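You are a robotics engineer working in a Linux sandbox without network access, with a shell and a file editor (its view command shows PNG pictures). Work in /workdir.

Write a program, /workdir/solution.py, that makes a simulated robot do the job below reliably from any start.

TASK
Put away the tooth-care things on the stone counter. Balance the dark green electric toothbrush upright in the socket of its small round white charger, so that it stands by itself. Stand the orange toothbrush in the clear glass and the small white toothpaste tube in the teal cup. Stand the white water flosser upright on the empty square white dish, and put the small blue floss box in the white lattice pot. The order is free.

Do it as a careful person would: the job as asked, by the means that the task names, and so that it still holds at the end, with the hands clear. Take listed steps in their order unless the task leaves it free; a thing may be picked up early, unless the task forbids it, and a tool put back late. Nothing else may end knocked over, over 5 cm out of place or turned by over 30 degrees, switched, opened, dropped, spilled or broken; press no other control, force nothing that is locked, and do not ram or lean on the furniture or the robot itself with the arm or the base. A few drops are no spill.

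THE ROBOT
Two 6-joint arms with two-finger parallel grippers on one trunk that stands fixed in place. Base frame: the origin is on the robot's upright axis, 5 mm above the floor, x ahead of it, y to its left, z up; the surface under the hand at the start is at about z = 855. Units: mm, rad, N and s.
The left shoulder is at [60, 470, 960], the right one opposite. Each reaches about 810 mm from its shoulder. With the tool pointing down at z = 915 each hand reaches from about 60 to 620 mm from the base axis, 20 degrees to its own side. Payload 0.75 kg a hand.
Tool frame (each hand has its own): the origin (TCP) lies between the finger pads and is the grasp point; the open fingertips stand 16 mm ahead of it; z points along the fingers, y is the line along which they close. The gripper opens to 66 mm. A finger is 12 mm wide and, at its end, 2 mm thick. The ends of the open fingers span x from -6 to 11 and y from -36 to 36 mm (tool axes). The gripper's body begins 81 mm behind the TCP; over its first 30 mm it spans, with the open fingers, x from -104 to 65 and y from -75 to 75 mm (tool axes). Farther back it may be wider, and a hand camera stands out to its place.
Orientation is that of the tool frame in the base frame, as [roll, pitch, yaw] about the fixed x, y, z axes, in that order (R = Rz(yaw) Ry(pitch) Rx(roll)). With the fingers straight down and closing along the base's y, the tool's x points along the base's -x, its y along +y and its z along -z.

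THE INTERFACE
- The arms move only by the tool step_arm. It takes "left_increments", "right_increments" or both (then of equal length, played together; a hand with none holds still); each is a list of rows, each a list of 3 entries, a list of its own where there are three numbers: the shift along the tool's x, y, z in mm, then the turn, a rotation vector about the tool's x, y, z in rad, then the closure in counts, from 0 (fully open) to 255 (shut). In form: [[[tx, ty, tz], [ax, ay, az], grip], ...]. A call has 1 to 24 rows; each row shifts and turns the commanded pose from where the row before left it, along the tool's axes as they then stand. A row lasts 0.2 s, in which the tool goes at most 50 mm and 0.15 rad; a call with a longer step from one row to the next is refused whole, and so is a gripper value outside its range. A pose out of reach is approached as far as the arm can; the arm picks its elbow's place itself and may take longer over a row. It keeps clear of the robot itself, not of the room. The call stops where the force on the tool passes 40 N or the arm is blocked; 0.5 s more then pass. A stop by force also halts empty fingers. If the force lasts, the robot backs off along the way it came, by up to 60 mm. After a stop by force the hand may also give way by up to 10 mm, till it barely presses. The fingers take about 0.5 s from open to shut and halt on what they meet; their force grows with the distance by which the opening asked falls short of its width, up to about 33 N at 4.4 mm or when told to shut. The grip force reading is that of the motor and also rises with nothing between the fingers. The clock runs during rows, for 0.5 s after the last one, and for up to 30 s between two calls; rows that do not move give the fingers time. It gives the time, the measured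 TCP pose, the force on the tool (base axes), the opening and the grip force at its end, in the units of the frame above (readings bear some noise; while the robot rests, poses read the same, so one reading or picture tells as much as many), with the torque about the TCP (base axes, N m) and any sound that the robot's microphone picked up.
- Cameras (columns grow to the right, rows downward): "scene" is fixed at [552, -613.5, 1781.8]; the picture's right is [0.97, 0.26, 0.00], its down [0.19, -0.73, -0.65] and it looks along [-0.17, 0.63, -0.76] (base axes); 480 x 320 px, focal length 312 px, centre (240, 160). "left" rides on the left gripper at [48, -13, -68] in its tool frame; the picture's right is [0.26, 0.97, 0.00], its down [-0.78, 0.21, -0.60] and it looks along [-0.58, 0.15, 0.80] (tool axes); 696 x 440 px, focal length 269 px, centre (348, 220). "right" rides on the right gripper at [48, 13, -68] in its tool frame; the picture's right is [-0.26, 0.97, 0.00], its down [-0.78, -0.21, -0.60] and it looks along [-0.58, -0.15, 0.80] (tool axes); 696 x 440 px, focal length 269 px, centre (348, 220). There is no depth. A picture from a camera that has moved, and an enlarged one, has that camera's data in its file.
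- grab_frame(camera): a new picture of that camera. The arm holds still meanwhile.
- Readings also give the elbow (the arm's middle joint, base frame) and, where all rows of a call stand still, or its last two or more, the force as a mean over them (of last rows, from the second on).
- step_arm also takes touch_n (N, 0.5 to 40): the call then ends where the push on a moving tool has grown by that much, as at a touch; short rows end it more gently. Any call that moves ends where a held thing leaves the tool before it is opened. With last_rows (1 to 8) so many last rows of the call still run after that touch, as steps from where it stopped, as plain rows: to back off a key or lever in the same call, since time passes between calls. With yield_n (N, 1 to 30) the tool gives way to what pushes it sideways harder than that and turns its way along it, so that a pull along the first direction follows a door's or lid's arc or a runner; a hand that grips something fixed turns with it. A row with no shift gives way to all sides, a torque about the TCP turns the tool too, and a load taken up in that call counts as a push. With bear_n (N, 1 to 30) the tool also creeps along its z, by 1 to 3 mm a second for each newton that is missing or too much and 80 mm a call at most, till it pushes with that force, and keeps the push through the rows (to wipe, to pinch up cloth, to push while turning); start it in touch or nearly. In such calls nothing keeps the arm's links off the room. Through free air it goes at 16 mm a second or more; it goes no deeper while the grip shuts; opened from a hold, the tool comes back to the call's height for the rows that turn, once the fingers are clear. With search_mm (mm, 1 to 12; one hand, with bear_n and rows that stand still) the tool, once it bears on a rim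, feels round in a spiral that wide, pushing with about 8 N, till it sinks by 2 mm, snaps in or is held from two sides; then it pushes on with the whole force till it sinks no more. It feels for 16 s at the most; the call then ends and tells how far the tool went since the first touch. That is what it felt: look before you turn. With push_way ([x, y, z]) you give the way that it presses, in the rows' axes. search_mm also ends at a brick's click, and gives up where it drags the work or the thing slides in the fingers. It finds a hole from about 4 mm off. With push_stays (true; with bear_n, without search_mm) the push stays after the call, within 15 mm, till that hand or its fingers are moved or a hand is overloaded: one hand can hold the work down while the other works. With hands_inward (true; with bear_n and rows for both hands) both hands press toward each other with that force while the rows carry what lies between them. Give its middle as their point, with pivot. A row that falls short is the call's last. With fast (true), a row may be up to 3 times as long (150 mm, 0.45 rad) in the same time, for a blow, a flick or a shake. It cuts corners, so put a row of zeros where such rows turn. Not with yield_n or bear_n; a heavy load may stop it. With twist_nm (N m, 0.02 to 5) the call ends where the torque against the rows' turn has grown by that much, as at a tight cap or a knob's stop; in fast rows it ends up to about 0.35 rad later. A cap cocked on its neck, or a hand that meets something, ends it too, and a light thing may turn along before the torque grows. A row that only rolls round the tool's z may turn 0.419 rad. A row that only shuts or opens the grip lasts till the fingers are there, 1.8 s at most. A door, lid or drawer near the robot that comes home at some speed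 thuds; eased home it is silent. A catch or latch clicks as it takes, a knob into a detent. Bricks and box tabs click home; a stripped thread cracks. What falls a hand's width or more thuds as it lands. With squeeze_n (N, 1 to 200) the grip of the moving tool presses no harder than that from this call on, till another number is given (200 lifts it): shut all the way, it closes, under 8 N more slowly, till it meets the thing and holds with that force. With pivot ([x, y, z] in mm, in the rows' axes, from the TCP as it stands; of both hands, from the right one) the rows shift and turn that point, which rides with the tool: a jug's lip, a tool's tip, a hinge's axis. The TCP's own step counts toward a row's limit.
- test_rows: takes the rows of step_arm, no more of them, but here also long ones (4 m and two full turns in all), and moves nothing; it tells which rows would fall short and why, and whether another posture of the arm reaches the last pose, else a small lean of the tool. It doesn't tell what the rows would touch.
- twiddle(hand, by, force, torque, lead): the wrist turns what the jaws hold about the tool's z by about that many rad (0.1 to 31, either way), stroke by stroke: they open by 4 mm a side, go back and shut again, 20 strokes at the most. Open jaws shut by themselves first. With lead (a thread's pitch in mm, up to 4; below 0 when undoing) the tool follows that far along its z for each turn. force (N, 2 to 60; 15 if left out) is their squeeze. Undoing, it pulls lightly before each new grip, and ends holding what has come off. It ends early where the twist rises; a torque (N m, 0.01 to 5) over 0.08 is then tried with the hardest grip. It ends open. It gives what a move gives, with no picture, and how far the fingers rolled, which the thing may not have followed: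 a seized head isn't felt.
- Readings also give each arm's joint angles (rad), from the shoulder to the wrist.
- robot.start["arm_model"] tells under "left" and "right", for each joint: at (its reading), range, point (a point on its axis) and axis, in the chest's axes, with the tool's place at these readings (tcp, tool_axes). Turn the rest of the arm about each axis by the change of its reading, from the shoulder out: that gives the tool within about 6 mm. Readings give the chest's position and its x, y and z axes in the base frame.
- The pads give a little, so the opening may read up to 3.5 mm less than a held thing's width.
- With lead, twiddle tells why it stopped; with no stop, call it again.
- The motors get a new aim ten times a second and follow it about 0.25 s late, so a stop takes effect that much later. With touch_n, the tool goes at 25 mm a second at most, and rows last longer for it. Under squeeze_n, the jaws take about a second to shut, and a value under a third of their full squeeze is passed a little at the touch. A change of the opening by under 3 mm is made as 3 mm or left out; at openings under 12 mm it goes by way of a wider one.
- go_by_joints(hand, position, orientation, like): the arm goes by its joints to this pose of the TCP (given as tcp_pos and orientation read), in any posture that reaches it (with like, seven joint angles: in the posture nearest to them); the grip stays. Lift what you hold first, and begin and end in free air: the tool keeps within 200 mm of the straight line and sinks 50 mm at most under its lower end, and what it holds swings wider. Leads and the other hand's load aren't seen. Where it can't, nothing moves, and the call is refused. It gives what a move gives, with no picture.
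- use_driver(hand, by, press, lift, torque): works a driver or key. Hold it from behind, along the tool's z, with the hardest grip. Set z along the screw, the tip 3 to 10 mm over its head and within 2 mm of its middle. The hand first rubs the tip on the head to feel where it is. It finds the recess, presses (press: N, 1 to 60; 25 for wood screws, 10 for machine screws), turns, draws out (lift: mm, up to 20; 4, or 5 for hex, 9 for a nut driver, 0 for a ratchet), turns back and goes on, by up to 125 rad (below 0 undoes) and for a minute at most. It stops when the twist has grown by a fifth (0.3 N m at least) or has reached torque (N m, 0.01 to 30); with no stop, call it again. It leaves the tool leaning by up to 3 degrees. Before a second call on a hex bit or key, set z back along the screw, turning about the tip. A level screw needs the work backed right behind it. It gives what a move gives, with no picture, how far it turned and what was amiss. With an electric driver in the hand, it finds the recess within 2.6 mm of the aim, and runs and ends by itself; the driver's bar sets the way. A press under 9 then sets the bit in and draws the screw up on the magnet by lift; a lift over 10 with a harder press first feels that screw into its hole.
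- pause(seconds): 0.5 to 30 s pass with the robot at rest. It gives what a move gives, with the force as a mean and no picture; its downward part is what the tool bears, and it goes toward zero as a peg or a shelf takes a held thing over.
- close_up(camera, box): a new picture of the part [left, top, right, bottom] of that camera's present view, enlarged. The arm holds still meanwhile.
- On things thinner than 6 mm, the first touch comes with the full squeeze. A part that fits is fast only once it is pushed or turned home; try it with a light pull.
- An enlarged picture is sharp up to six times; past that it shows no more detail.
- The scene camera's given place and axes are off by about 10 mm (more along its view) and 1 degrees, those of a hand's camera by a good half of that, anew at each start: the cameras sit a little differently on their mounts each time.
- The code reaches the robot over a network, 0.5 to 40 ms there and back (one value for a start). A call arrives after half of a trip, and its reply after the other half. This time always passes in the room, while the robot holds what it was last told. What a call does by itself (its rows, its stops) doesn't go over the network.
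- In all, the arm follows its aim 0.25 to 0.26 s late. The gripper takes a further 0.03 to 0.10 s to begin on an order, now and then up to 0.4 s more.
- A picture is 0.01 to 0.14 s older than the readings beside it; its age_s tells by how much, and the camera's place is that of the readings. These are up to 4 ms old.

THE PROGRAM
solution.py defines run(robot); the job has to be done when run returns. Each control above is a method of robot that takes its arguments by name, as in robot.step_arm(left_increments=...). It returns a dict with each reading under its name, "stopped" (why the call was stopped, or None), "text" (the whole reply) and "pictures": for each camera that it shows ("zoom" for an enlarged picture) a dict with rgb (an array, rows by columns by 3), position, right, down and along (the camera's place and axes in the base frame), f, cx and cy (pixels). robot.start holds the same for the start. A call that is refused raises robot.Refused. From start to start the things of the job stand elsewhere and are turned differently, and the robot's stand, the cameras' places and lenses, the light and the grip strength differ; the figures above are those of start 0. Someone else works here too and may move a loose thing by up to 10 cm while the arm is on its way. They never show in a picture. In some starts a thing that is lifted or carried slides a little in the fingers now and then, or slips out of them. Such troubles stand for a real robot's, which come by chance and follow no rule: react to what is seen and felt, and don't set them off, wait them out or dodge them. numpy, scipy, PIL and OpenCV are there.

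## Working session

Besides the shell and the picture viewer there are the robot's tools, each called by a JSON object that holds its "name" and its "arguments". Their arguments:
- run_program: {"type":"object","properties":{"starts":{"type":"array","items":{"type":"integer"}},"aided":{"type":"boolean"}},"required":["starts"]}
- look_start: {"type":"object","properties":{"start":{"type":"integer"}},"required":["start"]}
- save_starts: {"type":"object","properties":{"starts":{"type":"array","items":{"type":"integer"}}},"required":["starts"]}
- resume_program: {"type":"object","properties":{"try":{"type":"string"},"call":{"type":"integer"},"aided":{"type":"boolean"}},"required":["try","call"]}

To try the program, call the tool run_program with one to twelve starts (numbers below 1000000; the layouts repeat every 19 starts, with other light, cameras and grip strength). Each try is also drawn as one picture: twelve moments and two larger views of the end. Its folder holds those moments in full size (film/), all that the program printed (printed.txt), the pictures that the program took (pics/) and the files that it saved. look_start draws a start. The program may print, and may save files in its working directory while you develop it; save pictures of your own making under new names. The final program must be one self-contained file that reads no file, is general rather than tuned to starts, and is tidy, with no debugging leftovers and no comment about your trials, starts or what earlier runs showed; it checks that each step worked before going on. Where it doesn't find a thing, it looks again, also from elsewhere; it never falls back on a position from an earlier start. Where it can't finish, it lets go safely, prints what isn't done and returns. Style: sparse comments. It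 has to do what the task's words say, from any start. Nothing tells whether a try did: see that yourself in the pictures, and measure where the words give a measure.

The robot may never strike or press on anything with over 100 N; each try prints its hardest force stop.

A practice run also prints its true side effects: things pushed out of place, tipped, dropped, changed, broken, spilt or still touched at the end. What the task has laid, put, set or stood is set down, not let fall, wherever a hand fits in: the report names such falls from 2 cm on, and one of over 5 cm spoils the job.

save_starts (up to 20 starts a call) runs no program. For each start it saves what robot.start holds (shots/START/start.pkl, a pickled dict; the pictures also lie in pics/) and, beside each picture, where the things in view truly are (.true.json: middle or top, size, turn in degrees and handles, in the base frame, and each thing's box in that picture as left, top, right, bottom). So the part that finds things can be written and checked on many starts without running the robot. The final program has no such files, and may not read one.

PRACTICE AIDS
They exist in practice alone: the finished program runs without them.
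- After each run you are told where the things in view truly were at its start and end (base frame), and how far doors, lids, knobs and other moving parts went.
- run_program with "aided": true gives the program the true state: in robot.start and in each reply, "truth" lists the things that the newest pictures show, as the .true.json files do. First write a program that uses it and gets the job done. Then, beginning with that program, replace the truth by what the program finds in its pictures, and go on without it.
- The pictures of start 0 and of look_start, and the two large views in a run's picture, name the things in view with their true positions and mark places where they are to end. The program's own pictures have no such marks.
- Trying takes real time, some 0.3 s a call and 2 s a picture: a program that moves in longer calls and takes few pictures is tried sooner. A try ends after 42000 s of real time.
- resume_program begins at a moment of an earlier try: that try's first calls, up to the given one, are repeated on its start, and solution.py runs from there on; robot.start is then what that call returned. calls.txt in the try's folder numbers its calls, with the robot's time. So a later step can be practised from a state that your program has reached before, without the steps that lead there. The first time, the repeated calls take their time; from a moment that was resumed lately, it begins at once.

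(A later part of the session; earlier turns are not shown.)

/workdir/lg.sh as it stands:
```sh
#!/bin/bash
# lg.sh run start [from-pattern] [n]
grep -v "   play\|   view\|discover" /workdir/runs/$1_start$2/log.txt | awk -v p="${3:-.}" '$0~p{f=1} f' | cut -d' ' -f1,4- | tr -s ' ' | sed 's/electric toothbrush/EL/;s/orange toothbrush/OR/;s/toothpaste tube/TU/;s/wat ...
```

```bash
cd /workdir && ls && wc -l src/* && W=170 ./lg.sh 022 239 . 250
```

```text
build.sh
dev
ed.py
final.sh
lg.sh
lr.sh
mont.py
par.sh
pics
runs
shots
solution.py
src
start0
v
   115 src/a_geometry.py
   190 src/b_arm.py
   252 src/c_stone.py
   254 src/d_things.py
   278 src/e_sight.py
   306 src/f_plan.py
   190 src/g_rig.py
   517 src/h_job.py
  2102 total
66 refit #1 BOX [524.2 337.6 867.8] moved [3. 4.4 -1. ] 1.4° lean 0.0 foot -0.0 0.53 0.59
66 find #2 BOX [501.6 358.1 867.7] moved [-22.6 20.5 -0. ] 114.3° lean 0.0 foot -0.0 0.03 0.84
66 review ['BOX']
85 refit #3 BOX [523.3 337.3 867.8] moved [-0.9 -0.2 0. ] 0.2° lean 0.0 foot 0.0 0.45 0.69
85 find #4 BOX [516.2 342.9 867.7] moved [-7.9 5.3 -0.1] 0.2° lean 0.0 foot -0.1 0.02 0.84
85 review []
89 refit #5 EL [564.2 36.6 967. ] moved [-0.1 0.1 -0.3] 0.0° lean 0.0 foot 0.0 0.85 2.37
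96 refit #6 EL [564.2 36.4 967. ] moved [-0. -0.1 0. ] 0.0° lean 0.0 foot 0.1 0.84 2.27
98 gripped 25.00 26.00
105 held #7 EL [563.8 35.3 996.8] moved [0.1 -0.4 0. ] 4.5° lean 0.4 foot 29.8 0.84 1.87
105 miss [-125.3 -62.1 17.7]
113 held #8 EL [601.7 64.3 1017.6] moved [0.1 -0.1 -0.3] 3.2° lean 0.5 foot 50.5 0.82 1.87
113 miss [-87.7 -34.2 38.5]
121 held #9 EL [676.5 105. 1016.2] moved [0.2 -0.2 0.6] 0.5° lean 8.9 foot 48.5 0.82 1.83
121 miss [1.7 -0.4 38.3]
129 held #10 EL [678.9 103.5 1001.8] moved [-0.1 0.1 -0.9] 4.4° lean 8.6 foot 34.1 0.80 1.88
129 miss [3. -2.7 23.9]
142 held #11 EL [688.5 94.9 984.9] moved [-0.1 0.4 6.5] 1.2° lean 0.5 foot 17.8 0.86 1.59
142 miss [-0.5 -0.8 5.8]
149 held #12 EL [688.6 95.1 984.9] moved [0.1 0.2 0. ] 0.2° lean 0.6 foot 17.8 0.85 1.60
149 miss [-0.6 -0.7 5.8]
156 held #13 EL [688.2 94.2 985.2] moved [-0.4 -0.9 0.3] 0.6° lean 0.3 foot 18.2 0.84 1.59
156 miss [-0.6 -0.5 5.9]
163 in #14 EL [688.9 94. 985. ] moved [0.7 -0.2 -0.2] 4.4° lean 0.2 foot 18.0 0.91 1.94 [-0.1 -0.2 6.6]
182 review []
186 refit #15 TU [416.7 314.4 902.1] moved [-0.4 -0.1 0.1] 3.1° lean 0.0 foot 0.2 0.82 2.69
191 refit #16 TU [416.5 314.5 902.2] moved [-0.3 0.1 0. ] 0.7° lean 0.0 foot 0.2 0.85 2.54
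193 gripped 6.70 7
201 held #17 TU [417.2 312.7 928.7] moved [0.3 -0.4 -0. ] 2.4° lean 0.4 foot 26.7 0.85 2.19
201 miss [-209.8 -38.3 22.1]
209 held #18 TU [457.9 303.4 973.2] moved [1. 0.4 0.2] 1.2° lean 0.2 foot 71.2 0.77 2.20
209 miss [-169.6 -47.9 66.8]
217 held #19 TU [535.5 311.4 1035.7] moved [-0.1 0.1 -0.4] 2.0° lean 2.6 foot 133.3 0.86 1.81
217 miss [-90.1 -40.9 129.7]
224 held #20 TU [616. 352.7 1018.2] moved [-0.6 -0.9 0.3] 2.3° lean 14.0 foot 115.1 0.74 2.00
224 miss [-1.5 -1.4 113.5]
231 held #21 TU [623.8 350.6 951.1] moved [-0. 0.3 0.6] 1.3° lean 4.2 foot 48.6 0.78 1.31
231 miss [-0.4 -1. 45.2]
240 mouth TU 0.13 0.23
257 review []
261 refit #22 BOX [521.4 334.2 867.8] moved [-0.1 0.6 -0.4] 1.0° lean 0.0 foot 0.1 0.78 1.60
270 refit #23 BOX [521.7 333.7 868.2] moved [0.3 -0.5 0.3] 0.3° lean 0.0 foot 0.4 0.78 0.90
271 SETBACK BOX the hand is held up on its way
295 in #24 EL [688.9 93.8 985.1] moved [-0. -0.2 0.1] 8.3° lean 0.4 foot 18.1 0.88 3.22 [-0.4 0.2 6.1]
295 mouth TU 0.24 0.06 0.19 0.34
295 recount []
312 review []
317 refit #25 BOX [521.4 333.9 868.3] moved [-0. -0.1 0.1] 0.3° lean 0.0 foot 0.6 0.74 1.97
318 TEXT stopped in row 6 (left hand): the force on the tool passed its limit at 43 N (the readings are from after the stop); the commanded pose is now the measured one [
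318 SETBACK BOX stopped in row 6 (left hand): the force on the tool passed its limit at 43 N (the readings are from after the stop); the commanded pose is now the measure
346 in #26 EL [689. 93.9 985. ] moved [0.1 0.1 -0.1] 3.0° lean 0.5 foot 18.0 0.88 3.24 [-0.2 0.5 5.9]
346 mouth TU 0.23 0.11 0.20 0.33
346 recount []
362 review []
366 refit #27 BOX [521.7 333.6 868.3] moved [0.2 -0.2 0.2] 0.6° lean 0.0 foot 0.6 0.68 1.69
367 SETBACK BOX the hand is held up on its way
391 in #28 EL [689. 93.8 985. ] moved [-0. -0.1 -0. ] 7.5° lean 0.6 foot 17.9 0.88 3.19 [-0.1 0.4 5.9]
391 mouth TU 0.23 0.09 0.20 0.33
391 recount []
408 find #29 BOX [521.2 333.4 869. ] moved [-0.3 0.5 0.1] 0.3° lean 0.0 foot 1.2 0.74 0.84
408 review []
412 refit #30 BOX [521.1 332.9 868.7] moved [-0.4 0. -0.2] 1.0° lean 0.0 foot 1.0 0.69 1.87
421 refit #31 BOX [521.3 332.9 868.5] moved [0.2 0. -0.2] 0.2° lean 0.0 foot 0.8 0.58 1.76
422 TEXT stopped in row 6 (left hand): the force on the tool passed its limit at 44 N (the readings are from after the stop); the commanded pose is now the measured one [
422 SETBACK BOX stopped in row 6 (left hand): the force on the tool passed its limit at 44 N (the readings are from after the stop); the commanded pose is now the measure
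450 in #32 EL [689. 93.8 985. ] moved [0. 0. -0.] 0.6° lean 0.5 foot 17.9 0.88 3.26 [-0.1 0.3 5.9]
450 mouth TU 0.23 0.13 0.19 0.34
450 recount []
450 plan BOX 3.52 3.52
466 review []
470 refit #33 BOX [521.3 333.1 868.6] moved [0.1 -0.1 0.1] 0.3° lean 0.0 foot 0.9 0.76 2.10
476 refit #34 BOX [521.2 333.3 868.5] moved [-0.2 0.3 -0.1] 0.4° lean 0.0 foot 0.7 0.71 1.78
478 gripped 46.20 44.76
486 held #35 BOX [522.2 330. 894.1] moved [0.9 -2.4 0.4] 1.8° lean 1.6 foot 25.7 0.69 1.37
486 miss [-110.6 -129. -50.5]
494 held #36 BOX [498.2 360.7 928.4] moved [0.4 1. -1.5] 1.5° lean 11.3 foot 56.3 0.87 1.65
494 miss [-134.1 -97.7 -17.2]
502 held #37 BOX [530.5 433.4 993.8] moved [-0.4 -1.3 0.7] 1.7° lean 53.2 foot 112.0 0.86 1.79
502 miss [-96.8 -29.3 53.3]
509 held #38 BOX [625. 460.9 980.1] moved [1.2 0.1 0.2] 1.5° lean 73.6 foot 99.3 0.81 1.84
509 miss [1.3 0.9 42.4]
516 held #39 BOX [623.5 459.9 948.4] moved [-0.2 0.3 0.2] 2.1° lean 73.4 foot 67.8 0.66 1.82
516 miss [0. -0.2 10.9]
525 mouth BOX 0.38
527 plan OR None None
543 review ['lattice pot']
544 plan OR None None
560 review []
564 refit #40 OR [467.5 48.5 864.2] moved [0.2 1.6 0.3] 1.3° lean 90.2 foot -0.1 0.81 2.19
569 refit #41 OR [467.6 48.6 864.1] moved [0.1 0. -0.1] 1.7° lean 90.1 foot -0.3 0.80 2.11
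575 gripped 4.80 6.94
580 held #42 OR [474.9 50.5 895.5] moved [0.8 -3.3 7.5] 7.6° lean 85.5 foot 25.5 0.57 1.45
580 miss [-158.7 -104.8 23.8]
585 held #43 OR [497.1 76.2 909.3] moved [0.4 1.1 -3.8] 4.5° lean 80.1 foot 31.2 0.61 1.82
585 miss [-64.9 -51.5 29.4]
590 held #44 OR [520.8 77.4 905.9] moved [0.9 0.1 0.1] 1.4° lean 86.6 foot 37.8 0.71 1.90
590 miss [-20.5 -18.9 36.1]
595 held #45 OR [536.7 67. 884.4] moved [-0.9 0.4 -0.8] 1.4° lean 93.1 foot 15.6 0.65 1.92
595 miss [0.6 -1.5 24.7]
600 held #46 OR [536.2 69.6 874.7] moved [-0.3 1. -1.6] 11.8° lean 91.4 foot 8.1 0.78 1.92
600 miss [0.1 -0.7 12.7]
606 held #47 OR [536.9 68.4 864.5] moved [0.1 0.3 0.3] 0.9° lean 90.0 foot 0.0 0.78 1.65
606 miss [0.9 0.4 0. ]
613 refit #48 OR [537.4 68.4 864. ] moved [0.5 0. -0.6] 2.5° lean 89.5 foot -0.8 0.79 2.43
614 plan OR 20.62 20.49
630 review []
634 refit #49 OR [538.3 68.5 863.9] moved [1.2 -0.1 -0. ] 2.8° lean 89.5 foot -0.9 0.78 2.37
639 refit #50 OR [537.9 68.8 863.4] moved [-0.4 0.3 -0.5] 3.5° lean 89.5 foot -1.2 0.79 2.34
641 gripped 5.20 5.95
646 held #51 OR [538. 66.9 887.7] moved [-0.2 -2.5 0.4] 3.3° lean 89.9 foot 23.4 0.80 1.81
646 miss [53.9 43.6 23.2]
651 held #52 OR [509.3 38.3 887.2] moved [0.6 -0.2 0.6] 0.4° lean 89.5 foot 22.4 0.80 1.62
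651 miss [25.3 16.6 22. ]
656 held #53 OR [483.3 19.3 890.2] moved [0.1 0.2 0.2] 1.1° lean 89.4 foot 25.3 0.82 1.46
656 miss [-0.7 -1.2 24.8]
661 held #54 OR [484.2 20.2 875.1] moved [0.2 0.1 -0.3] 0.5° lean 89.8 foot 10.5 0.82 1.36
661 miss [0.2 0.8 10.4]
667 held #55 OR [485.6 18.9 864. ] moved [0. 0.3 -1.2] 2.1° lean 89.2 foot -1.1 0.81 1.29
667 miss [1.6 -1.3 -1.8]
674 refit #56 OR [484.4 19.5 864. ] moved [-1.2 0.6 -0. ] 3.8° lean 89.3 foot -0.9 0.80 2.01
692 review []
696 refit #57 OR [484.4 19.6 864.1] moved [0.2 -0.1 0.1] 1.5° lean 89.7 foot -0.5 0.76 1.87
701 refit #58 OR [484.6 19.7 864.1] moved [0.2 0.1 -0. ] 0.2° lean 89.7 foot -0.5 0.78 1.72
703 gripped 5.20 5.95
711 held #59 OR [484.9 18.7 886.9] moved [-0.3 -1.1 0.1] 4.0° lean 89.6 foot 22.3 0.80 1.61
711 miss [-128.7 262.5 22.1]
719 held #60 OR [513.4 -25.8 932.7] moved [0.3 -0.4 -0.5] 1.2° lean 85.3 foot 62.7 0.80 1.92
719 miss [-99.8 211. 61.5]
727 held #61 OR [543.5 -72.6 932.8] moved [-0.3 -0.2 0. ] 1.2° lean 63.4 foot 30.2 0.79 1.88
727 miss [-84.5 142.6 27.9]
735 held #62 OR [566.8 -97.1 951.4] moved [-0.2 0.6 -0.2] 2.1° lean 47.5 foot 28.8 0.78 1.58
735 miss [-77.6 116.5 26.2]
743 held #63 OR [588.3 -119.6 979. ] moved [-0.6 0.2 0.7] 1.9° lean 33.6 foot 43.1 0.73 1.59
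743 miss [-73.2 102.1 39.5]
751 held #64 OR [647.3 -195.2 1076.7] moved [0.4 -0. -0.5] 2.6° lean 14.7 foot 130.2 0.76 1.12
751 miss [-35.6 61.5 125.4]
759 held #65 OR [681.7 -269.5 1063.8] moved [-0.3 0. -0.9] 2.3° lean 18.6 foot 118.9 0.82 1.35
759 miss [0.1 -1.9 114.7]
767 held #66 OR [679.5 -266.5 993.6] moved [-0.4 0.3 -0.2] 0.7° lean 19.3 foot 49.1 0.77 1.69
767 refit #67 glass [695. -251.5 908.4] moved [0.3 -0.5 -0.2] 0.0° lean 0.0 foot 0.0 0.13 1.41
781 refit #68 glass [699.8 -256.5 908.5] moved [4.7 -5. 0.1] 0.0° lean 0.0 foot 0.2 0.13 1.51
781 find #69 glass [821.5 -289.2 909.3] moved [121.7 -32.7 0.8] 0.0° lean 0.0 foot 1.0 0.23 0.21
781 review ['glass']
781 miss [-128. 40.1 44.1]
781 SETBACK OR out of reach
788 held #70 OR [679.5 -266.5 993.5] moved [-0. 0. -0.2] 0.5° lean 19.2 foot 49.0 0.76 1.69
788 miss [-127.6 40. 44.6]
792 held #71 OR [679.3 -267.1 993.9] moved [-0.2 -0.6 0.3] 0.6° lean 19.2 foot 49.3 0.75 1.71
792 miss [133. -259.7 45. ]
797 held #72 OR [608.7 -157.3 1024.8] moved [-0.4 0.6 -0.8] 1.2° lean 17.3 foot 79.2 0.78 1.42
797 miss [66.4 -183.3 74.9]
802 held #73 OR [554.3 -93.9 967.7] moved [-0.5 0.5 0.6] 3.3° lean 42.3 foot 39.8 0.77 1.48
802 miss [36.8 -144.4 36.9]
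807 held #74 OR [538.2 -72.8 933.4] moved [0.8 -0.6 0.9] 3.0° lean 57.3 foot 22.6 0.79 1.70
807 miss [36.2 -127.5 20.3]
812 held #75 OR [519.7 -45.8 908.1] moved [0.3 -0.2 -1.5] 1.9° lean 70.7 foot 15.8 0.81 1.89
812 miss [31.9 -93.4 13.8]
817 held #76 OR [495.5 -9.1 894.9] moved [0.4 0.5 0.5] 0.9° lean 83.3 foot 21.6 0.83 1.77
817 miss [17.5 -39.3 19.8]
822 held #77 OR [474.5 17.3 888.9] moved [-0.8 0.3 -0.2] 0.7° lean 89.4 foot 24.0 0.81 1.51
822 miss [-1.5 1. 23.5]
828 held #78 OR [476.7 16.4 876.3] moved [0.2 0.1 0.6] 1.2° lean 90.1 foot 11.9 0.82 1.39
828 miss [0.7 0.2 12. ]
833 held #79 OR [476.4 16.7 864.5] moved [-0.2 -0.5 -0.2] 1.8° lean 89.7 foot -0.1 0.76 1.25
833 miss [0.4 0.5 -0.3]
860 in #80 EL [688.9 93.7 984.4] moved [-0.1 -0.2 -0.6] 8.3° lean 0.7 foot 17.3 0.88 2.95 [-0.1 0.4 5.3]
860 mouth BOX 0.01 0.01 0.02
860 find #81 BOX [634. 572.4 867.9] moved [0. 0. 0.] 0.0° lean 0.0 foot 0.1 0.25 0.84
860 mouth TU 0.23 0.10 0.27
870 mouth BOX 0.01 0.01 0.02 0.13 0.06 0.01
870 recount []
870 plan OR 7.22 5.36
887 find #82 glass [928.8 -154.3 907.6] moved [103.1 129. -0.9] 0.0° lean 0.0 foot -0.7 0.30 0.21
887 review ['glass']
889 plan OR None None
906 find #83 glass [984.2 -243.5 907.8] moved [53.4 -89.4 -0.6] 0.0° lean 0.0 foot -0.5 0.16 0.21
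906 review []
910 refit #84 FL [495.9 -309.2 977. ] moved [-0.1 0.5 -0.2] 0.5° lean 0.0 foot 0.0 0.69 1.67
915 refit #85 FL [495.8 -309.3 977. ] moved [-0. -0. 0.] 0.2° lean 0.0 foot 0.1 0.70 1.52
917 gripped 33.40 33.00
925 held #86 FL [496. -309.5 1002.4] moved [0.5 -0.1 -0. ] 2.5° lean 0.6 foot 25.1 0.72 0.70
925 miss [-49.5 -191.8 21.3]
933 held #87 FL [512.9 -271.1 1007.1] moved [0.2 0.3 0.3] 0.4° lean 0.0 foot 30.1 0.67 0.72
933 miss [-32.9 -152.5 26.2]
941 held #88 FL [526.1 -228.5 1013.5] moved [0.5 0.2 -0.3] 1.5° lean 0.5 foot 36.3 0.68 0.73
941 miss [-20.5 -109.2 32.5]
949 held #89 FL [532.3 -195.3 1019.3] moved [0.1 0.2 -0.4] 0.4° lean 0.7 foot 41.9 0.68 0.73
949 miss [-13.7 -75.1 38.1]
957 held #90 FL [542.1 -152.6 1011.5] moved [-0.5 -0.1 0.8] 0.5° lean 0.5 foot 34.2 0.67 0.79
957 miss [-4.1 -31.8 30.6]
965 held #91 FL [547.2 -117.5 1005.5] moved [0.3 0.3 -0.4] 1.2° lean 0.8 foot 28.2 0.64 0.82
965 miss [-0.2 2.7 24.5]
974 held #92 FL [546.8 -120.6 1007.9] moved [0.2 -0.3 0.4] 0.4° lean 0.5 foot 30.5 0.64 0.83
974 miss [1.7 -0.1 26.8]
984 held #93 FL [545. -119.1 991.9] moved [-0.1 0.6 -0.4] 0.8° lean 0.1 foot 14.9 0.66 0.86
984 miss [0.1 -0.2 10.4]
992 held #94 FL [544.8 -119.2 981.4] moved [0.2 -0.2 0.5] 0.2° lean 0.2 foot 4.2 0.65 0.88
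992 miss [-1. -0.6 -0.1]
999 in #95 FL [545. -119.5 981. ] moved [0.3 -0.3 -0.3] 0.6° lean 0.2 foot 3.9 0.68 1.84 [4.6 7.8 0.8]
1001 plan OR None None
1018 find #96 dish [546.7 -116.9 863. ] moved [0. 0.1 0. ] 0.3° lean 0.0 foot 0.1 0.66 0.94
1018 review []
1023 refit #97 OR [476.2 17.7 863.9] moved [0.1 0. -0.1] 0.7° lean 89.7 foot -0.6 0.79 1.88
1028 refit #98 OR [476.2 17.8 864. ] moved [0. 0.1 0.1] 2.5° lean 89.8 foot -0.5 0.78 1.83
1030 gripped 5.20 5.95
1035 held #99 OR [477. 16.6 887.1] moved [0.2 -0.5 0. ] 2.8° lean 89.9 foot 22.5 0.79 1.54
1035 miss [0.8 -4.4 22.4]
1041 held #100 OR [475.6 15.1 889.2] moved [-0.5 -0.6 0.3] 0.9° lean 89.8 foot 24.6 0.80 1.53
1041 miss [-0.4 -1.3 24.4]
1048 held #101 OR [477.3 15.6 878.5] moved [1.2 0.5 2.2] 2.0° lean 89.9 foot 14.0 0.82 1.37
1048 miss [1.3 0.5 13.9]
1054 held #102 OR [476.7 16.3 864.3] moved [0.1 -0.3 -2.6] 1.3° lean 89.5 foot -0.5 0.79 1.29
1054 miss [0.7 -1. -0.8]
1062 refit #103 OR [476. 16.1 864.1] moved [-0.7 -0.2 -0.2] 2.3° lean 89.7 foot -0.5 0.78 1.86
1064 plan OR None None
1080 review ['glass']
1082 plan OR None None
1098 find #104 dish [546.6 -116.7 862.8] moved [-0.2 0.2 -0. ] 0.8° lean 0.0 foot -0.1 0.66 0.94
1098 review []
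1103 refit #105 OR [476. 16.1 864. ] moved [0.3 -0.1 -0. ] 0.8° lean 89.7 foot -0.6 0.77 1.88
1108 refit #106 OR [476. 16.2 864.1] moved [-0.1 0.1 0.1] 2.6° lean 89.8 foot -0.5 0.79 1.84
1113 gripped 5.20 5.95
1118 held #107 OR [475.5 17.3 891.8] moved [-0. 0.6 0.2] 1.5° lean 89.7 foot 27.1 0.78 1.61
1118 miss [-0.6 -1.7 26.8]
1125 held #108 OR [476.9 15. 876.2] moved [0. -0.2 0.2] 0.4° lean 89.9 foot 11.7 0.82 1.44
1125 miss [0.9 -1.4 11.7]
1130 held #109 OR [477.2 16.9 864.3] moved [-0.1 -0.2 -0.4] 1.0° lean 89.9 foot -0.2 0.79 1.36
1130 miss [1.2 0.2 -0.3]
1138 refit #110 OR [476.8 17. 864. ] moved [-0.4 0.1 -0.3] 2.5° lean 89.8 foot -0.6 0.78 1.87
1140 plan OR None None
1157 review []
1161 refit #111 OR [476.8 16.9 864.1] moved [0.1 -0. 0.1] 1.0° lean 89.6 foot -0.7 0.81 1.78
1166 refit #112 OR [476.8 17.2 863.9] moved [0. 0.2 -0.2] 2.2° lean 89.6 foot -0.9 0.82 1.66
1168 gripped 5.20 5.95
1173 held #113 OR [478.7 15.4 888.5] moved [1. -1.1 0.1] 1.5° lean 89.4 foot 23.6 0.81 1.38
1173 miss [2.6 -1.2 23.1]
1178 held #114 OR [476.4 15.8 887.7] moved [0.3 0.3 -0.6] 12.1° lean 90.2 foot 23.0 0.86 1.31
1178 miss [0.3 -0.8 23.8]
1183 held #115 OR [493.7 44.3 887.5] moved [-0.5 -0.2 0.1] 2.8° lean 90.9 foot 21.9 0.80 1.45
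1183 miss [-30.3 -60.6 24.8]
1188 held #116 OR [508.8 73.7 888.5] moved [0.4 -0.2 0.1] 3.0° lean 90.6 foot 23.4 0.78 1.49
1188 miss [-15.2 -31.3 25.3]
1193 held #117 OR [522.6 104.1 889.1] moved [-0.5 -0.3 -0.2] 1.8° lean 90.1 foot 24.9 0.82 1.46
1193 miss [-1.4 -0.5 25. ]
1198 held #118 OR [524.6 103.9 888.3] moved [0.3 0. -0.1] 5.5° lean 90.0 foot 24.0 0.88 1.31
1198 miss [0.6 -0.5 24. ]
1203 held #119 OR [523.7 103.5 888.6] moved [0.3 0. -0.4] 5.5° lean 90.0 foot 24.3 0.88 1.20
1203 miss [-0.4 -1.2 24.2]
1208 held #120 OR [536.2 136.8 889.2] moved [0.2 -0.3 0.2] 3.6° lean 89.7 foot 24.7 0.90 1.21
1208 miss [-7.8 -34.9 24.4]
```

View /workdir/runs/022_start239/film.png

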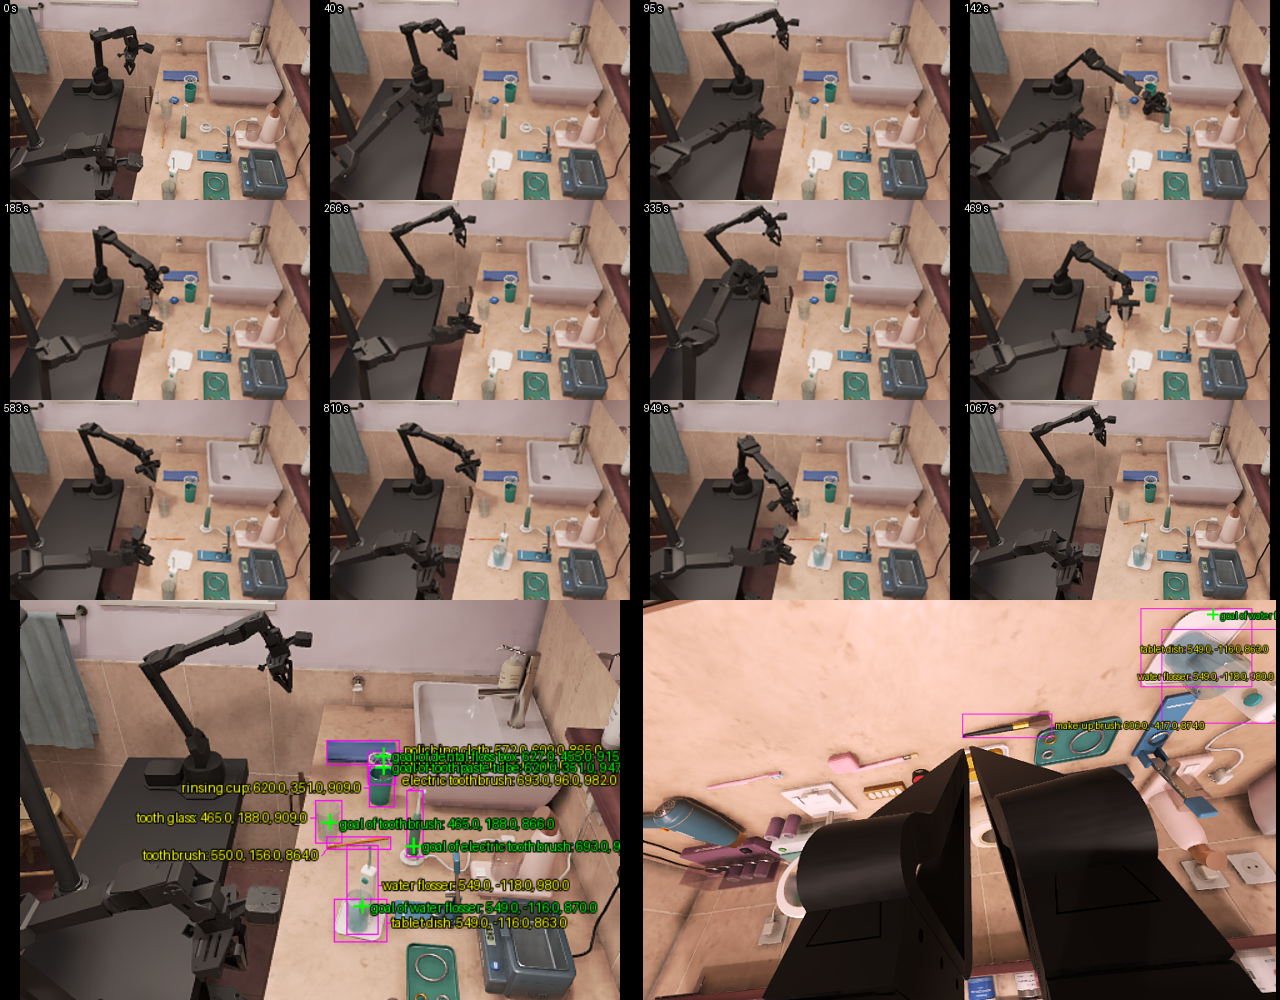

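```bash
cd /workdir && head -c 3000 runs/022_start239/log.txt | head -40; ls runs/022_start239/ runs/022_start239/dumps | head -60; cat src/d_things.py
```

```text
49 46s r110 discover teal cup 0.82 0 0.96
49 46s r116 discover electric toothbrush 0.79 0 0.97
49 46s r126 discover orange toothbrush 0.76 0 0.99
49 46s r140 discover floss box 0.84 0.00 0.97
49 46s r197 discover water flosser 0.68 0 1.01
49 46s r223 discover lattice pot 0.73 0 0.98
49 46s r245 discover dish 0.94 0 0.98
49 46s r272 discover toothpaste tube 0.70 0 1.00
49 46s r292 discover charger 0.80 0 1.01
49 46s r339 discover glass 0.21 0 0.99
50 81s r397    play r 21 [ 331. -100. 1060.] err [ 0.9 -0.   0.9] jerr [-2.6 -0.4 -1.6 -0.8 -2.4 -0.3] lead [ 5.6 -0.1  3.2] drag [1. 1. 1.] q [ 118  -11  205 -124   59  164] w 2.90
52 88s r404    play l 19 [551.  89. 984.] err [ 1.  -0.7 -0.5] jerr [-0.4  5.8 -9.  -5.1  2.4  1.8] lead [ 3.4 -9.5 -5. ] drag [ 1.  1. -1.] q [ 42  62 148 174  89  98] w 49.10
65 88s r410    view l 130 [ 0.2 -1.1  0.5]
66 88s r412    view r 137 [0.  0.3 0.1]
66 88s r413 refit #1 floss box [524.2 337.6 867.8] moved [ 3.   4.4 -1. ] 1.4° lean 0.0 foot -0.0 0.53 0.59
66 88s r418 find #2 floss box [501.6 358.1 867.7] moved [-22.6  20.5  -0. ] 114.3° lean 0.0 foot -0.0 0.03 0.84
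66 88s r419 review ['floss box']
68 96s r428    play l 20 [ 345.  471. 1179.] err [-0.1 -0.7 -0.3] jerr [ 1.1 -4.8  6.5  1.8 -8.   2.1] lead [ -4.1 -19.1  -5.5] drag [-1. -1.  1.] q [  1 -40 161  -3 158  -4] w 49.10
69 97s r433    play r 1 [ 329. -100. 1058.] err [-0.7  0.3 -1.3] jerr [  0.2   0.7   0.3   8.7  -2.7 -10.2] lead [ 1.3 -9.6 -5.2] drag [0.5 0.5 0.2] q [ 118  -11  205 -122   59  162] w 2.90
71 104s r440    play l 20 [551.  90. 984.] err [0.7 0.4 0.3] jerr [-1.9  3.  -2.7  3.5  5.5 -9.7] lead [  4.9  -6.7 -11.3] drag [ 1.  1. -1.] q [ 42  62 149 175  90  97] w 49.10
84 104s r446    view l 116 [-0.1 -1.6  1. ]
85 104s r447    view r 147 [-0.   0.3  0.2]
85 104s r448 refit #3 floss box [523.3 337.3 867.8] moved [-0.9 -0.2  0. ] 0.2° lean 0.0 foot 0.0 0.45 0.69
85 104s r454 find #4 floss box [516.2 342.9 867.7] moved [-7.9  5.3 -0.1] 0.2° lean 0.0 foot -0.1 0.02 0.84
85 104s r455 review []
86 104s r458    view l 107 [-0.2 -1.6  0.8]
87 104s r459    view r 152 [-0.   0.3  0.2]
89 104s r461 refit #5 electric toothbrush [564.2  36.6 967. ] moved [-0.1  0.1 -0.3] 0.0° lean 0.0 foot 0.0 0.85 2.37
90 108s r463    play l 6 [559.  57. 976.] err [ 0.9 -1.1 -1.7] jerr [ 0.3  8.7 -9.   0.   3.   0.9] lead [  2.7 -12.9  -5.1] drag [ 1.  1. -1.] q [ 47  69 137 174  84 102] w 49.10
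91 109s r464    play l 1 [559.  58. 975.] err [ 0.1 -0.4 -2.4] jerr [-0.1  5.  -4.6 -8.5  0.4  7.1] lead [  3.1 -51.6   6.5] drag [ 1. -1.  1.] q [ 47  69 138 173  84 103] w 49.10
92 110s r465    play l 1 [558.  57. 977.] err [-0.5 -0.6 -0.2] jerr [  0.4   0.8  -4.5 -11.7   1.   14.6] lead [  2.6 -51.    6.4] drag [ 1. -1.  1.] q [ 47  69 138 173  84 103] w 49.10
93 110s r467    view l 117 [-0.3 -1.4  0.6]
94 110s r468    view r 148 [-0.2  0.2  0.3]
96 110s r470 refit #6 electric toothbrush [564.2  36.4 967. ] moved [-0.  -0.1  0. ] 0.0° lean 0.0 foot 0.1 0.84 2.27
97 112s r472runs/022_start239/:
calls.txt
dumps
ff.txt
film
film.png
fits
log.txt
pics
printed.txt
replies.pkl
solution.py

runs/022_start239/dumps:
0049_first_NoneType.pkl
0105_held_ElectricBrush.pkl
0113_held_ElectricBrush.pkl
0121_held_ElectricBrush.pkl
0129_held_ElectricBrush.pkl
0142_held_ElectricBrush.pkl
0149_held_ElectricBrush.pkl
0156_held_ElectricBrush.pkl
0201_held_Tube.pkl
0209_held_Tube.pkl
0217_held_Tube.pkl
0224_held_Tube.pkl
0231_held_Tube.pkl
0486_held_FlossBox.pkl
0494_held_FlossBox.pkl
0502_held_FlossBox.pkl
0509_held_FlossBox.pkl
0516_held_FlossBox.pkl
0580_held_OrangeBrush.pkl
0585_held_OrangeBrush.pkl
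0590_held_OrangeBrush.pkl
0595_held_OrangeBrush.pkl
0600_held_OrangeBrush.pkl
0606_held_OrangeBrush.pkl
0646_held_OrangeBrush.pkl
0651_held_OrangeBrush.pkl
0656_held_OrangeBrush.pkl
0661_held_OrangeBrush.pkl
0667_held_OrangeBrush.pkl
0711_held_OrangeBrush.pkl
0719_held_OrangeBrush.pkl
0727_held_OrangeBrush.pkl
0735_held_OrangeBrush.pkl
0743_held_OrangeBrush.pkl
0751_held_OrangeBrush.pkl
0759_held_OrangeBrush.pkl
0767_held_OrangeBrush.pkl
0788_held_OrangeBrush.pkl
0792_held_OrangeBrush.pkl
0797_held_OrangeBrush.pkl
0802_held_OrangeBrush.pkl
0807_held_OrangeBrush.pkl
0812_held_OrangeBrush.pkl
0817_held_OrangeBrush.pkl
0822_held_OrangeBrush.pkl
0828_held_OrangeBrush.pkl
# ---------------------------------------------------------------- the things

UPRIGHT = np.eye(3)
ON_SIDE = rot_x(np.pi / 2), rot_x(-np.pi / 2)


TIP, PAD = np.array([2.5, 0, 10]), np.array([2.5, 0, 0])
ALL_ROUND = np.arange(0, 360, 15)


def tool_poses(points, pad, yaw, pitch, roll):
    R = pointing(rad(yaw), rad(pitch), rad(roll))
    return frame(R, points - R @ pad)


class Thing:
    """A shape made of convex parts. Its origin is the middle of its foot, and z is up when it stands."""
    name = colour = None
    rests = (UPRIGHT,)
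    symmetry = 1  # how many turns about z look alike; 0 for a round thing
    forms = (0,)
    size_spread = .015
    least_likeness = .3
    faint = 1e-5  # weaker edges cannot be its own
    bare = None  # points of a face on which nothing lies
    squeeze, load = 200., 0
    waists = ()  # where it is taken when it lies, as (x, z, width)
    control = None  # a part that the fingers must not press
    entry = (0,), (0,)  # heights above its goal, and how far it leans toward the arm at these
    leans = (0,)  # how it may come to rest in its holder
    shows_at = None  # for a thing that its holder hides, the height at which to look for it

    def __init__(self):
        self.pose, self.failed_grasps = None, []
        self.shape_as(self.forms[0], 1.)

    def shape_as(self, form, scale):
        self.form, self.scale = form, scale
        self.parts = list(self.shape())
        self.points = np.concatenate([part.points for part in self.parts])
        self.middle = (self.points.min(0) + self.points.max(0)) / 2
        self.radius = norm(self.points - self.middle, axis=1).max()
        self.fields = {}

    def part(self, points, colour=None, cavity=None, rims=(), clear=False):
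        s = self.scale
        return Part(s * points, colour, None if cavity is None else s * cavity, [s * rim for rim in rims], clear)

    def telling_parts(self, rest):
        return [part for part in self.parts if part.colour]

    def lookalikes(self, pose, z):
        """The resting poses that a coarse search may confuse with this one."""
        axis = frame(p=self.middle * UP)
        flipped = [pose @ axis @ frame(about(k, np.pi)) @ inv(axis) for k in range(3 * (lean(pose) > .1))]
        return [pose] + [self.settled(T, z) for T in flipped]

    @property
    def place(self):
        return apply(self.pose, self.middle)

    def resting(self, R, x, y, z):
        return frame(R, np.r_[[x, y] - (R @ self.middle)[:2], z - (self.points @ R[2]).min()])

    def settled(self, pose, z):
        """The nearest pose in which the thing rests on a level top at z."""
        up = max((pose[:3, :3] @ rest[2] for rest in self.rests), key=lambda up: up[2])
        R = turn(np.cross(up, UP)) @ pose[:3, :3]
        return frame(R, np.r_[pose[:2, 3], z - (self.points @ R[2]).min()])

    def grasps(self):
        """Tool poses in the thing's frame, the widths between the fingers, and costs."""
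        if lean(self.pose) < .8 and self.rests[0] is UPRIGHT:
            return self.standing_grasps()
        down = np.degrees(bearing(-self.pose[2]))
        down = 90 * round(down / 90) if self.symmetry else down
        k, yaw, pitch, roll = combinations(range(len(self.waists)), down + np.arange(-16, 17, 8), range(-56, 70, 8), (0, 180))
        x, z, widths = self.scale * np.array(self.waists)[k.astype(int)].T
        return tool_poses(np.c_[x, 0 * x, z], TIP - UP, yaw, pitch, roll), widths, ((pitch - 30) / 50) ** 2

    def goals(self):
        """Poses on a holder's floor, seen from the middle of that floor, and their costs."""
        yaw = np.arange(0, 360, 10)
        return frame(rot_z(rad(yaw))), 0. * yaw

    def distance(self, points, hollow=False):
        """Signed distances of points of the room, up to 30 mm; a holder counts as filled unless `hollow`."""
        low, high = self.points.min(0) - 30, self.points.max(0) + 30
        if hollow not in self.fields:
            cells = grid(*[np.arange(a, b + 2, 2) for a, b in zip(low, high)])
            self.fields[hollow] = np.array([np.min([part.distance(layer, hollow) for part in self.parts], 0)
                                            for layer in cells]).clip(max=30)
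        local = apply(inv(self.pose), points)
        near = ((local > low) & (local < high)).all(-1)
        d = np.full(near.shape, 30.)
        d[near] = map_coordinates(self.fields[hollow], (local[near] - low).T / 2, order=1)
        return d


class ElectricBrush(Thing):
    name, colour, symmetry = 'electric toothbrush', 'green', 0
    rests = (UPRIGHT, ON_SIDE[0])
    load, entry = 12, ((3, 10), (0, .15))
    waists = (0, 35, 27), (0, 65, 27), (0, 122, 25)
    control = Part(rings((89, 17), (102, 17)))

    def shape(self):
        yield self.part(rings((0, 13.8), (2, 14.1), (100, 13.6), (117, 12.6), (143, 9), (150, 4.5)), 'green')
        yield self.part(rings((148, 4.4), (221, 4), sides=12), 'white')

    def standing_grasps(self):
        yaw, pitch, roll = combinations(ALL_ROUND, range(10, 50, 5), (0, 180))
        return tool_poses(120 * self.scale * UP, PAD, yaw, pitch, roll), 26 + 0 * yaw, 0 * yaw


class OrangeBrush(Thing):
    name, colour = 'orange toothbrush', 'orange'
    rests = ON_SIDE
    leans, faint = (.5, .36), 1e-3
    waists = (0, 25, 9), (0, 45, 9), (0, 80, 9), (-.6, 105, 7), (-1.3, 118, 7), (-2, 130, 6)

    def shape(self):
        yield self.part(rings((0, 3.8), (48, 5.5), (97, 3.9), sides=12), 'orange')
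        yield self.part(np.r_[rings((94, 3.9), sides=12), rings((154, 2.6), at=(-3.3, 0), sides=12)], 'orange')
        yield self.part(block((-5.4, -1.6), (-5, 5), (152, 180)), 'orange')
        yield self.part(block((-1.6, 8.5), (-4, 4), (153.5, 178)), 'white')
        yield self.part(block((3.7, 5.4), (-3, 3), (56, 92)))

    def telling_parts(self, rest):
        return self.parts[:3]

    def goals(self):
        toward, yaw = combinations(ALL_ROUND[::3], ALL_ROUND)
        way = rot_z(rad(toward))
        return frame(turns(way[..., 1] * .34) @ rot_z(rad(yaw)), 1.2 * UP - 7 * way[..., 0]), 0 * yaw


class Tube(Thing):
    name, colour, symmetry = 'toothpaste tube', 'white', 2
    rests = (UPRIGHT, rot_x(np.pi / 2 + .1))
    squeeze, shows_at, entry = 8., 98., ((20, 118), (0, .3))
    waists = (0, 28, 22), (0, 45, 24)

    def shape(self):
        yield self.part(np.r_[rings((12.5, 10.6)), block((-14, 14), (-.6, .6), (84, 86))], 'white')
        yield self.part(rings((0, 10.3), (12.5, 10.3)), 'teal')

    def covers(self, view, points):
        red, green, _ = sample(blur(view.rgb, 1.), view.project(points)).T
        return red - (np.median((red + 1) / (green + 2)) + .15) * green > 3

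    def standing_grasps(self):
        yaw, pitch, roll = combinations(range(0, 360, 90), range(40, 91, 5), (0, 180))
        by_edges = yaw % 180 > 0
        points = np.where(by_edges, 76, 72)[:, None] * self.scale * UP
        return tool_poses(points, TIP, yaw, pitch, roll), np.where(by_edges, 27, 7), 1. * by_edges

    def goals(self):
        yaw, x, y, z = combinations(ALL_ROUND, (-10, 0, 10), (-10, 0, 10), (0, 7, 14))
        return frame(rot_z(rad(yaw)), np.c_[x, y, z]), np.hypot(x, y) / 30 + z / 2


class Flosser(Thing):
    name, colour, load = 'water flosser', 'white', 11
    rests = (UPRIGHT, rot_y(rad(-18)) @ ON_SIDE[0], rot_y(rad(-18)) @ ON_SIDE[1])
    waists = (-27, 103, 30), (-27, 108, 30), (-27, 142, 30)
    control = Part(rings((-13, 7.5), (-8, 7.5), at=(125, 0), sides=12)[:, ::-1])

    def shape(self):
        yield self.part(block((-41.6, -11.6), (-16.4, 16.4), (0, 150), 6.5), 'white')
        yield self.part(rings((0, 28), (90.5, 29), at=(15, 0)), 'white', rims=[rings((90.5, 29), at=(15, 0))], clear=True)
        yield self.part(rings((149, 3), (212, 3), at=(-26.7, 0), sides=8))
        yield self.part(swollen([(-26.7, 0, 212), (-9.7, 0, 231.5)], 3))
        yield self.part(self.control.points, 'teal')

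    def telling_parts(self, rest):
        return super().telling_parts(rest) if rest is UPRIGHT else self.parts[:1]

    def standing_grasps(self):
        yaw, pitch, roll = combinations((0, 180), range(5, 65, 5), (0, 180))
        return tool_poses(self.scale * np.array([-27, 0, 127]), PAD, yaw, pitch, roll), 33 + 0 * yaw, yaw / 360


class FlossBox(Thing):
    name, colour, size_spread = 'floss box', 'blue', .06
    forms = tuple(rad([0, 11, 21]))
    shows_at = 20.

    def shape(self):
        hinge = frame(rot_y(-self.form), (-23, 0, 13.5))
        yield self.part(block((-23, 23), (-23, 23), (0, 13), 4), 'blue')
        yield self.part(apply(hinge, block((0, 46), (-23, 23), (.5, 4.5), 1.5)), 'blue')
        yield self.part(apply(hinge, block((45, 50), (-7, 7), (1.5, 4))), 'blue')

    def lookalikes(self, pose, z):
        return pose @ frame(rot_z(rad(ALL_ROUND[::6])))

    def covers(self, view, points):
        return sample(view.evidence(self.colour), view.project(points))

    def standing_grasps(self):
        yaw, pitch, roll = combinations((0, 180), range(25, 91, 5), (0, 180))
        points = np.c_[-12 * np.cos(rad(yaw)), 0 * yaw, 6.5 + 0 * yaw]
        return tool_poses(self.scale * points, TIP + UP, yaw, pitch, roll), 46 * self.scale + 0 * yaw, 0 * yaw

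    def goals(self):
        yaw, tilt, z = combinations(ALL_ROUND, range(-90, 91, 15), range(56, 82, 3))
        R = rot_z(rad(yaw)) @ rot_y(rad(tilt))
        return frame(R, z[:, None] * UP - R @ self.middle), (z - 72) / 3


class Cup(Thing):
    name, colour, symmetry = 'teal cup', 'teal', 0
    floor, rim, mouth = 4., 100., 33.

    def shape(self):
        yield self.part(rings((0, 30), (100, 36)), self.colour, rings((4, 27), (200, 39.2)),
                        [rings((100, 36)), rings((100, 33)), rings((4, 27))], clear=self.colour == 'white')


class Glass(Cup):
    name, colour, least_likeness = 'glass', 'white', .13


class Pot(Thing):
    name, colour, symmetry, size_spread = 'lattice pot', 'white', 0, .05
    floor, rim, mouth = 4., 83., 36.

    def shape(self):
        yield self.part(rings((0, 40.6), (83, 41)), 'white', rings((4, 35.5), (200, 35.5)),
                        [rings((80, 41), (83, 41)), rings((81.5, 35.4))], clear=True)


class Charger(Thing):
    name, colour, symmetry = 'charger', 'white', 0
    floor, rim, mouth = 12., 27.5, 16.

    def shape(self):
        yield self.part(rings((0, 33), (8.5, 33), (12, 29.7)), 'white')
        yield self.part(rings((11, 21.7), (26, 21.7), (27.5, 18.5)), 'white', rings((12, 16), (90, 16)),
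                        [rings((27.5, 16.3))])


class Dish(Thing):
    name, colour, symmetry = 'dish', 'white', 4
    floor, rim, mouth = 4., 8., 48.
    bare = combinations(range(-36, 37, 4), range(-36, 37, 4), [4]).T

    def shape(self):
        def outline(z, half):
            return np.concatenate([rings((z, 14), at=at) for at in itertools.product((14 - half, half - 14), repeat=2)])
        yield self.part(np.r_[outline(0, 54), outline(8, 55)], 'white', np.r_[outline(3, 51), outline(90, 51)])
```

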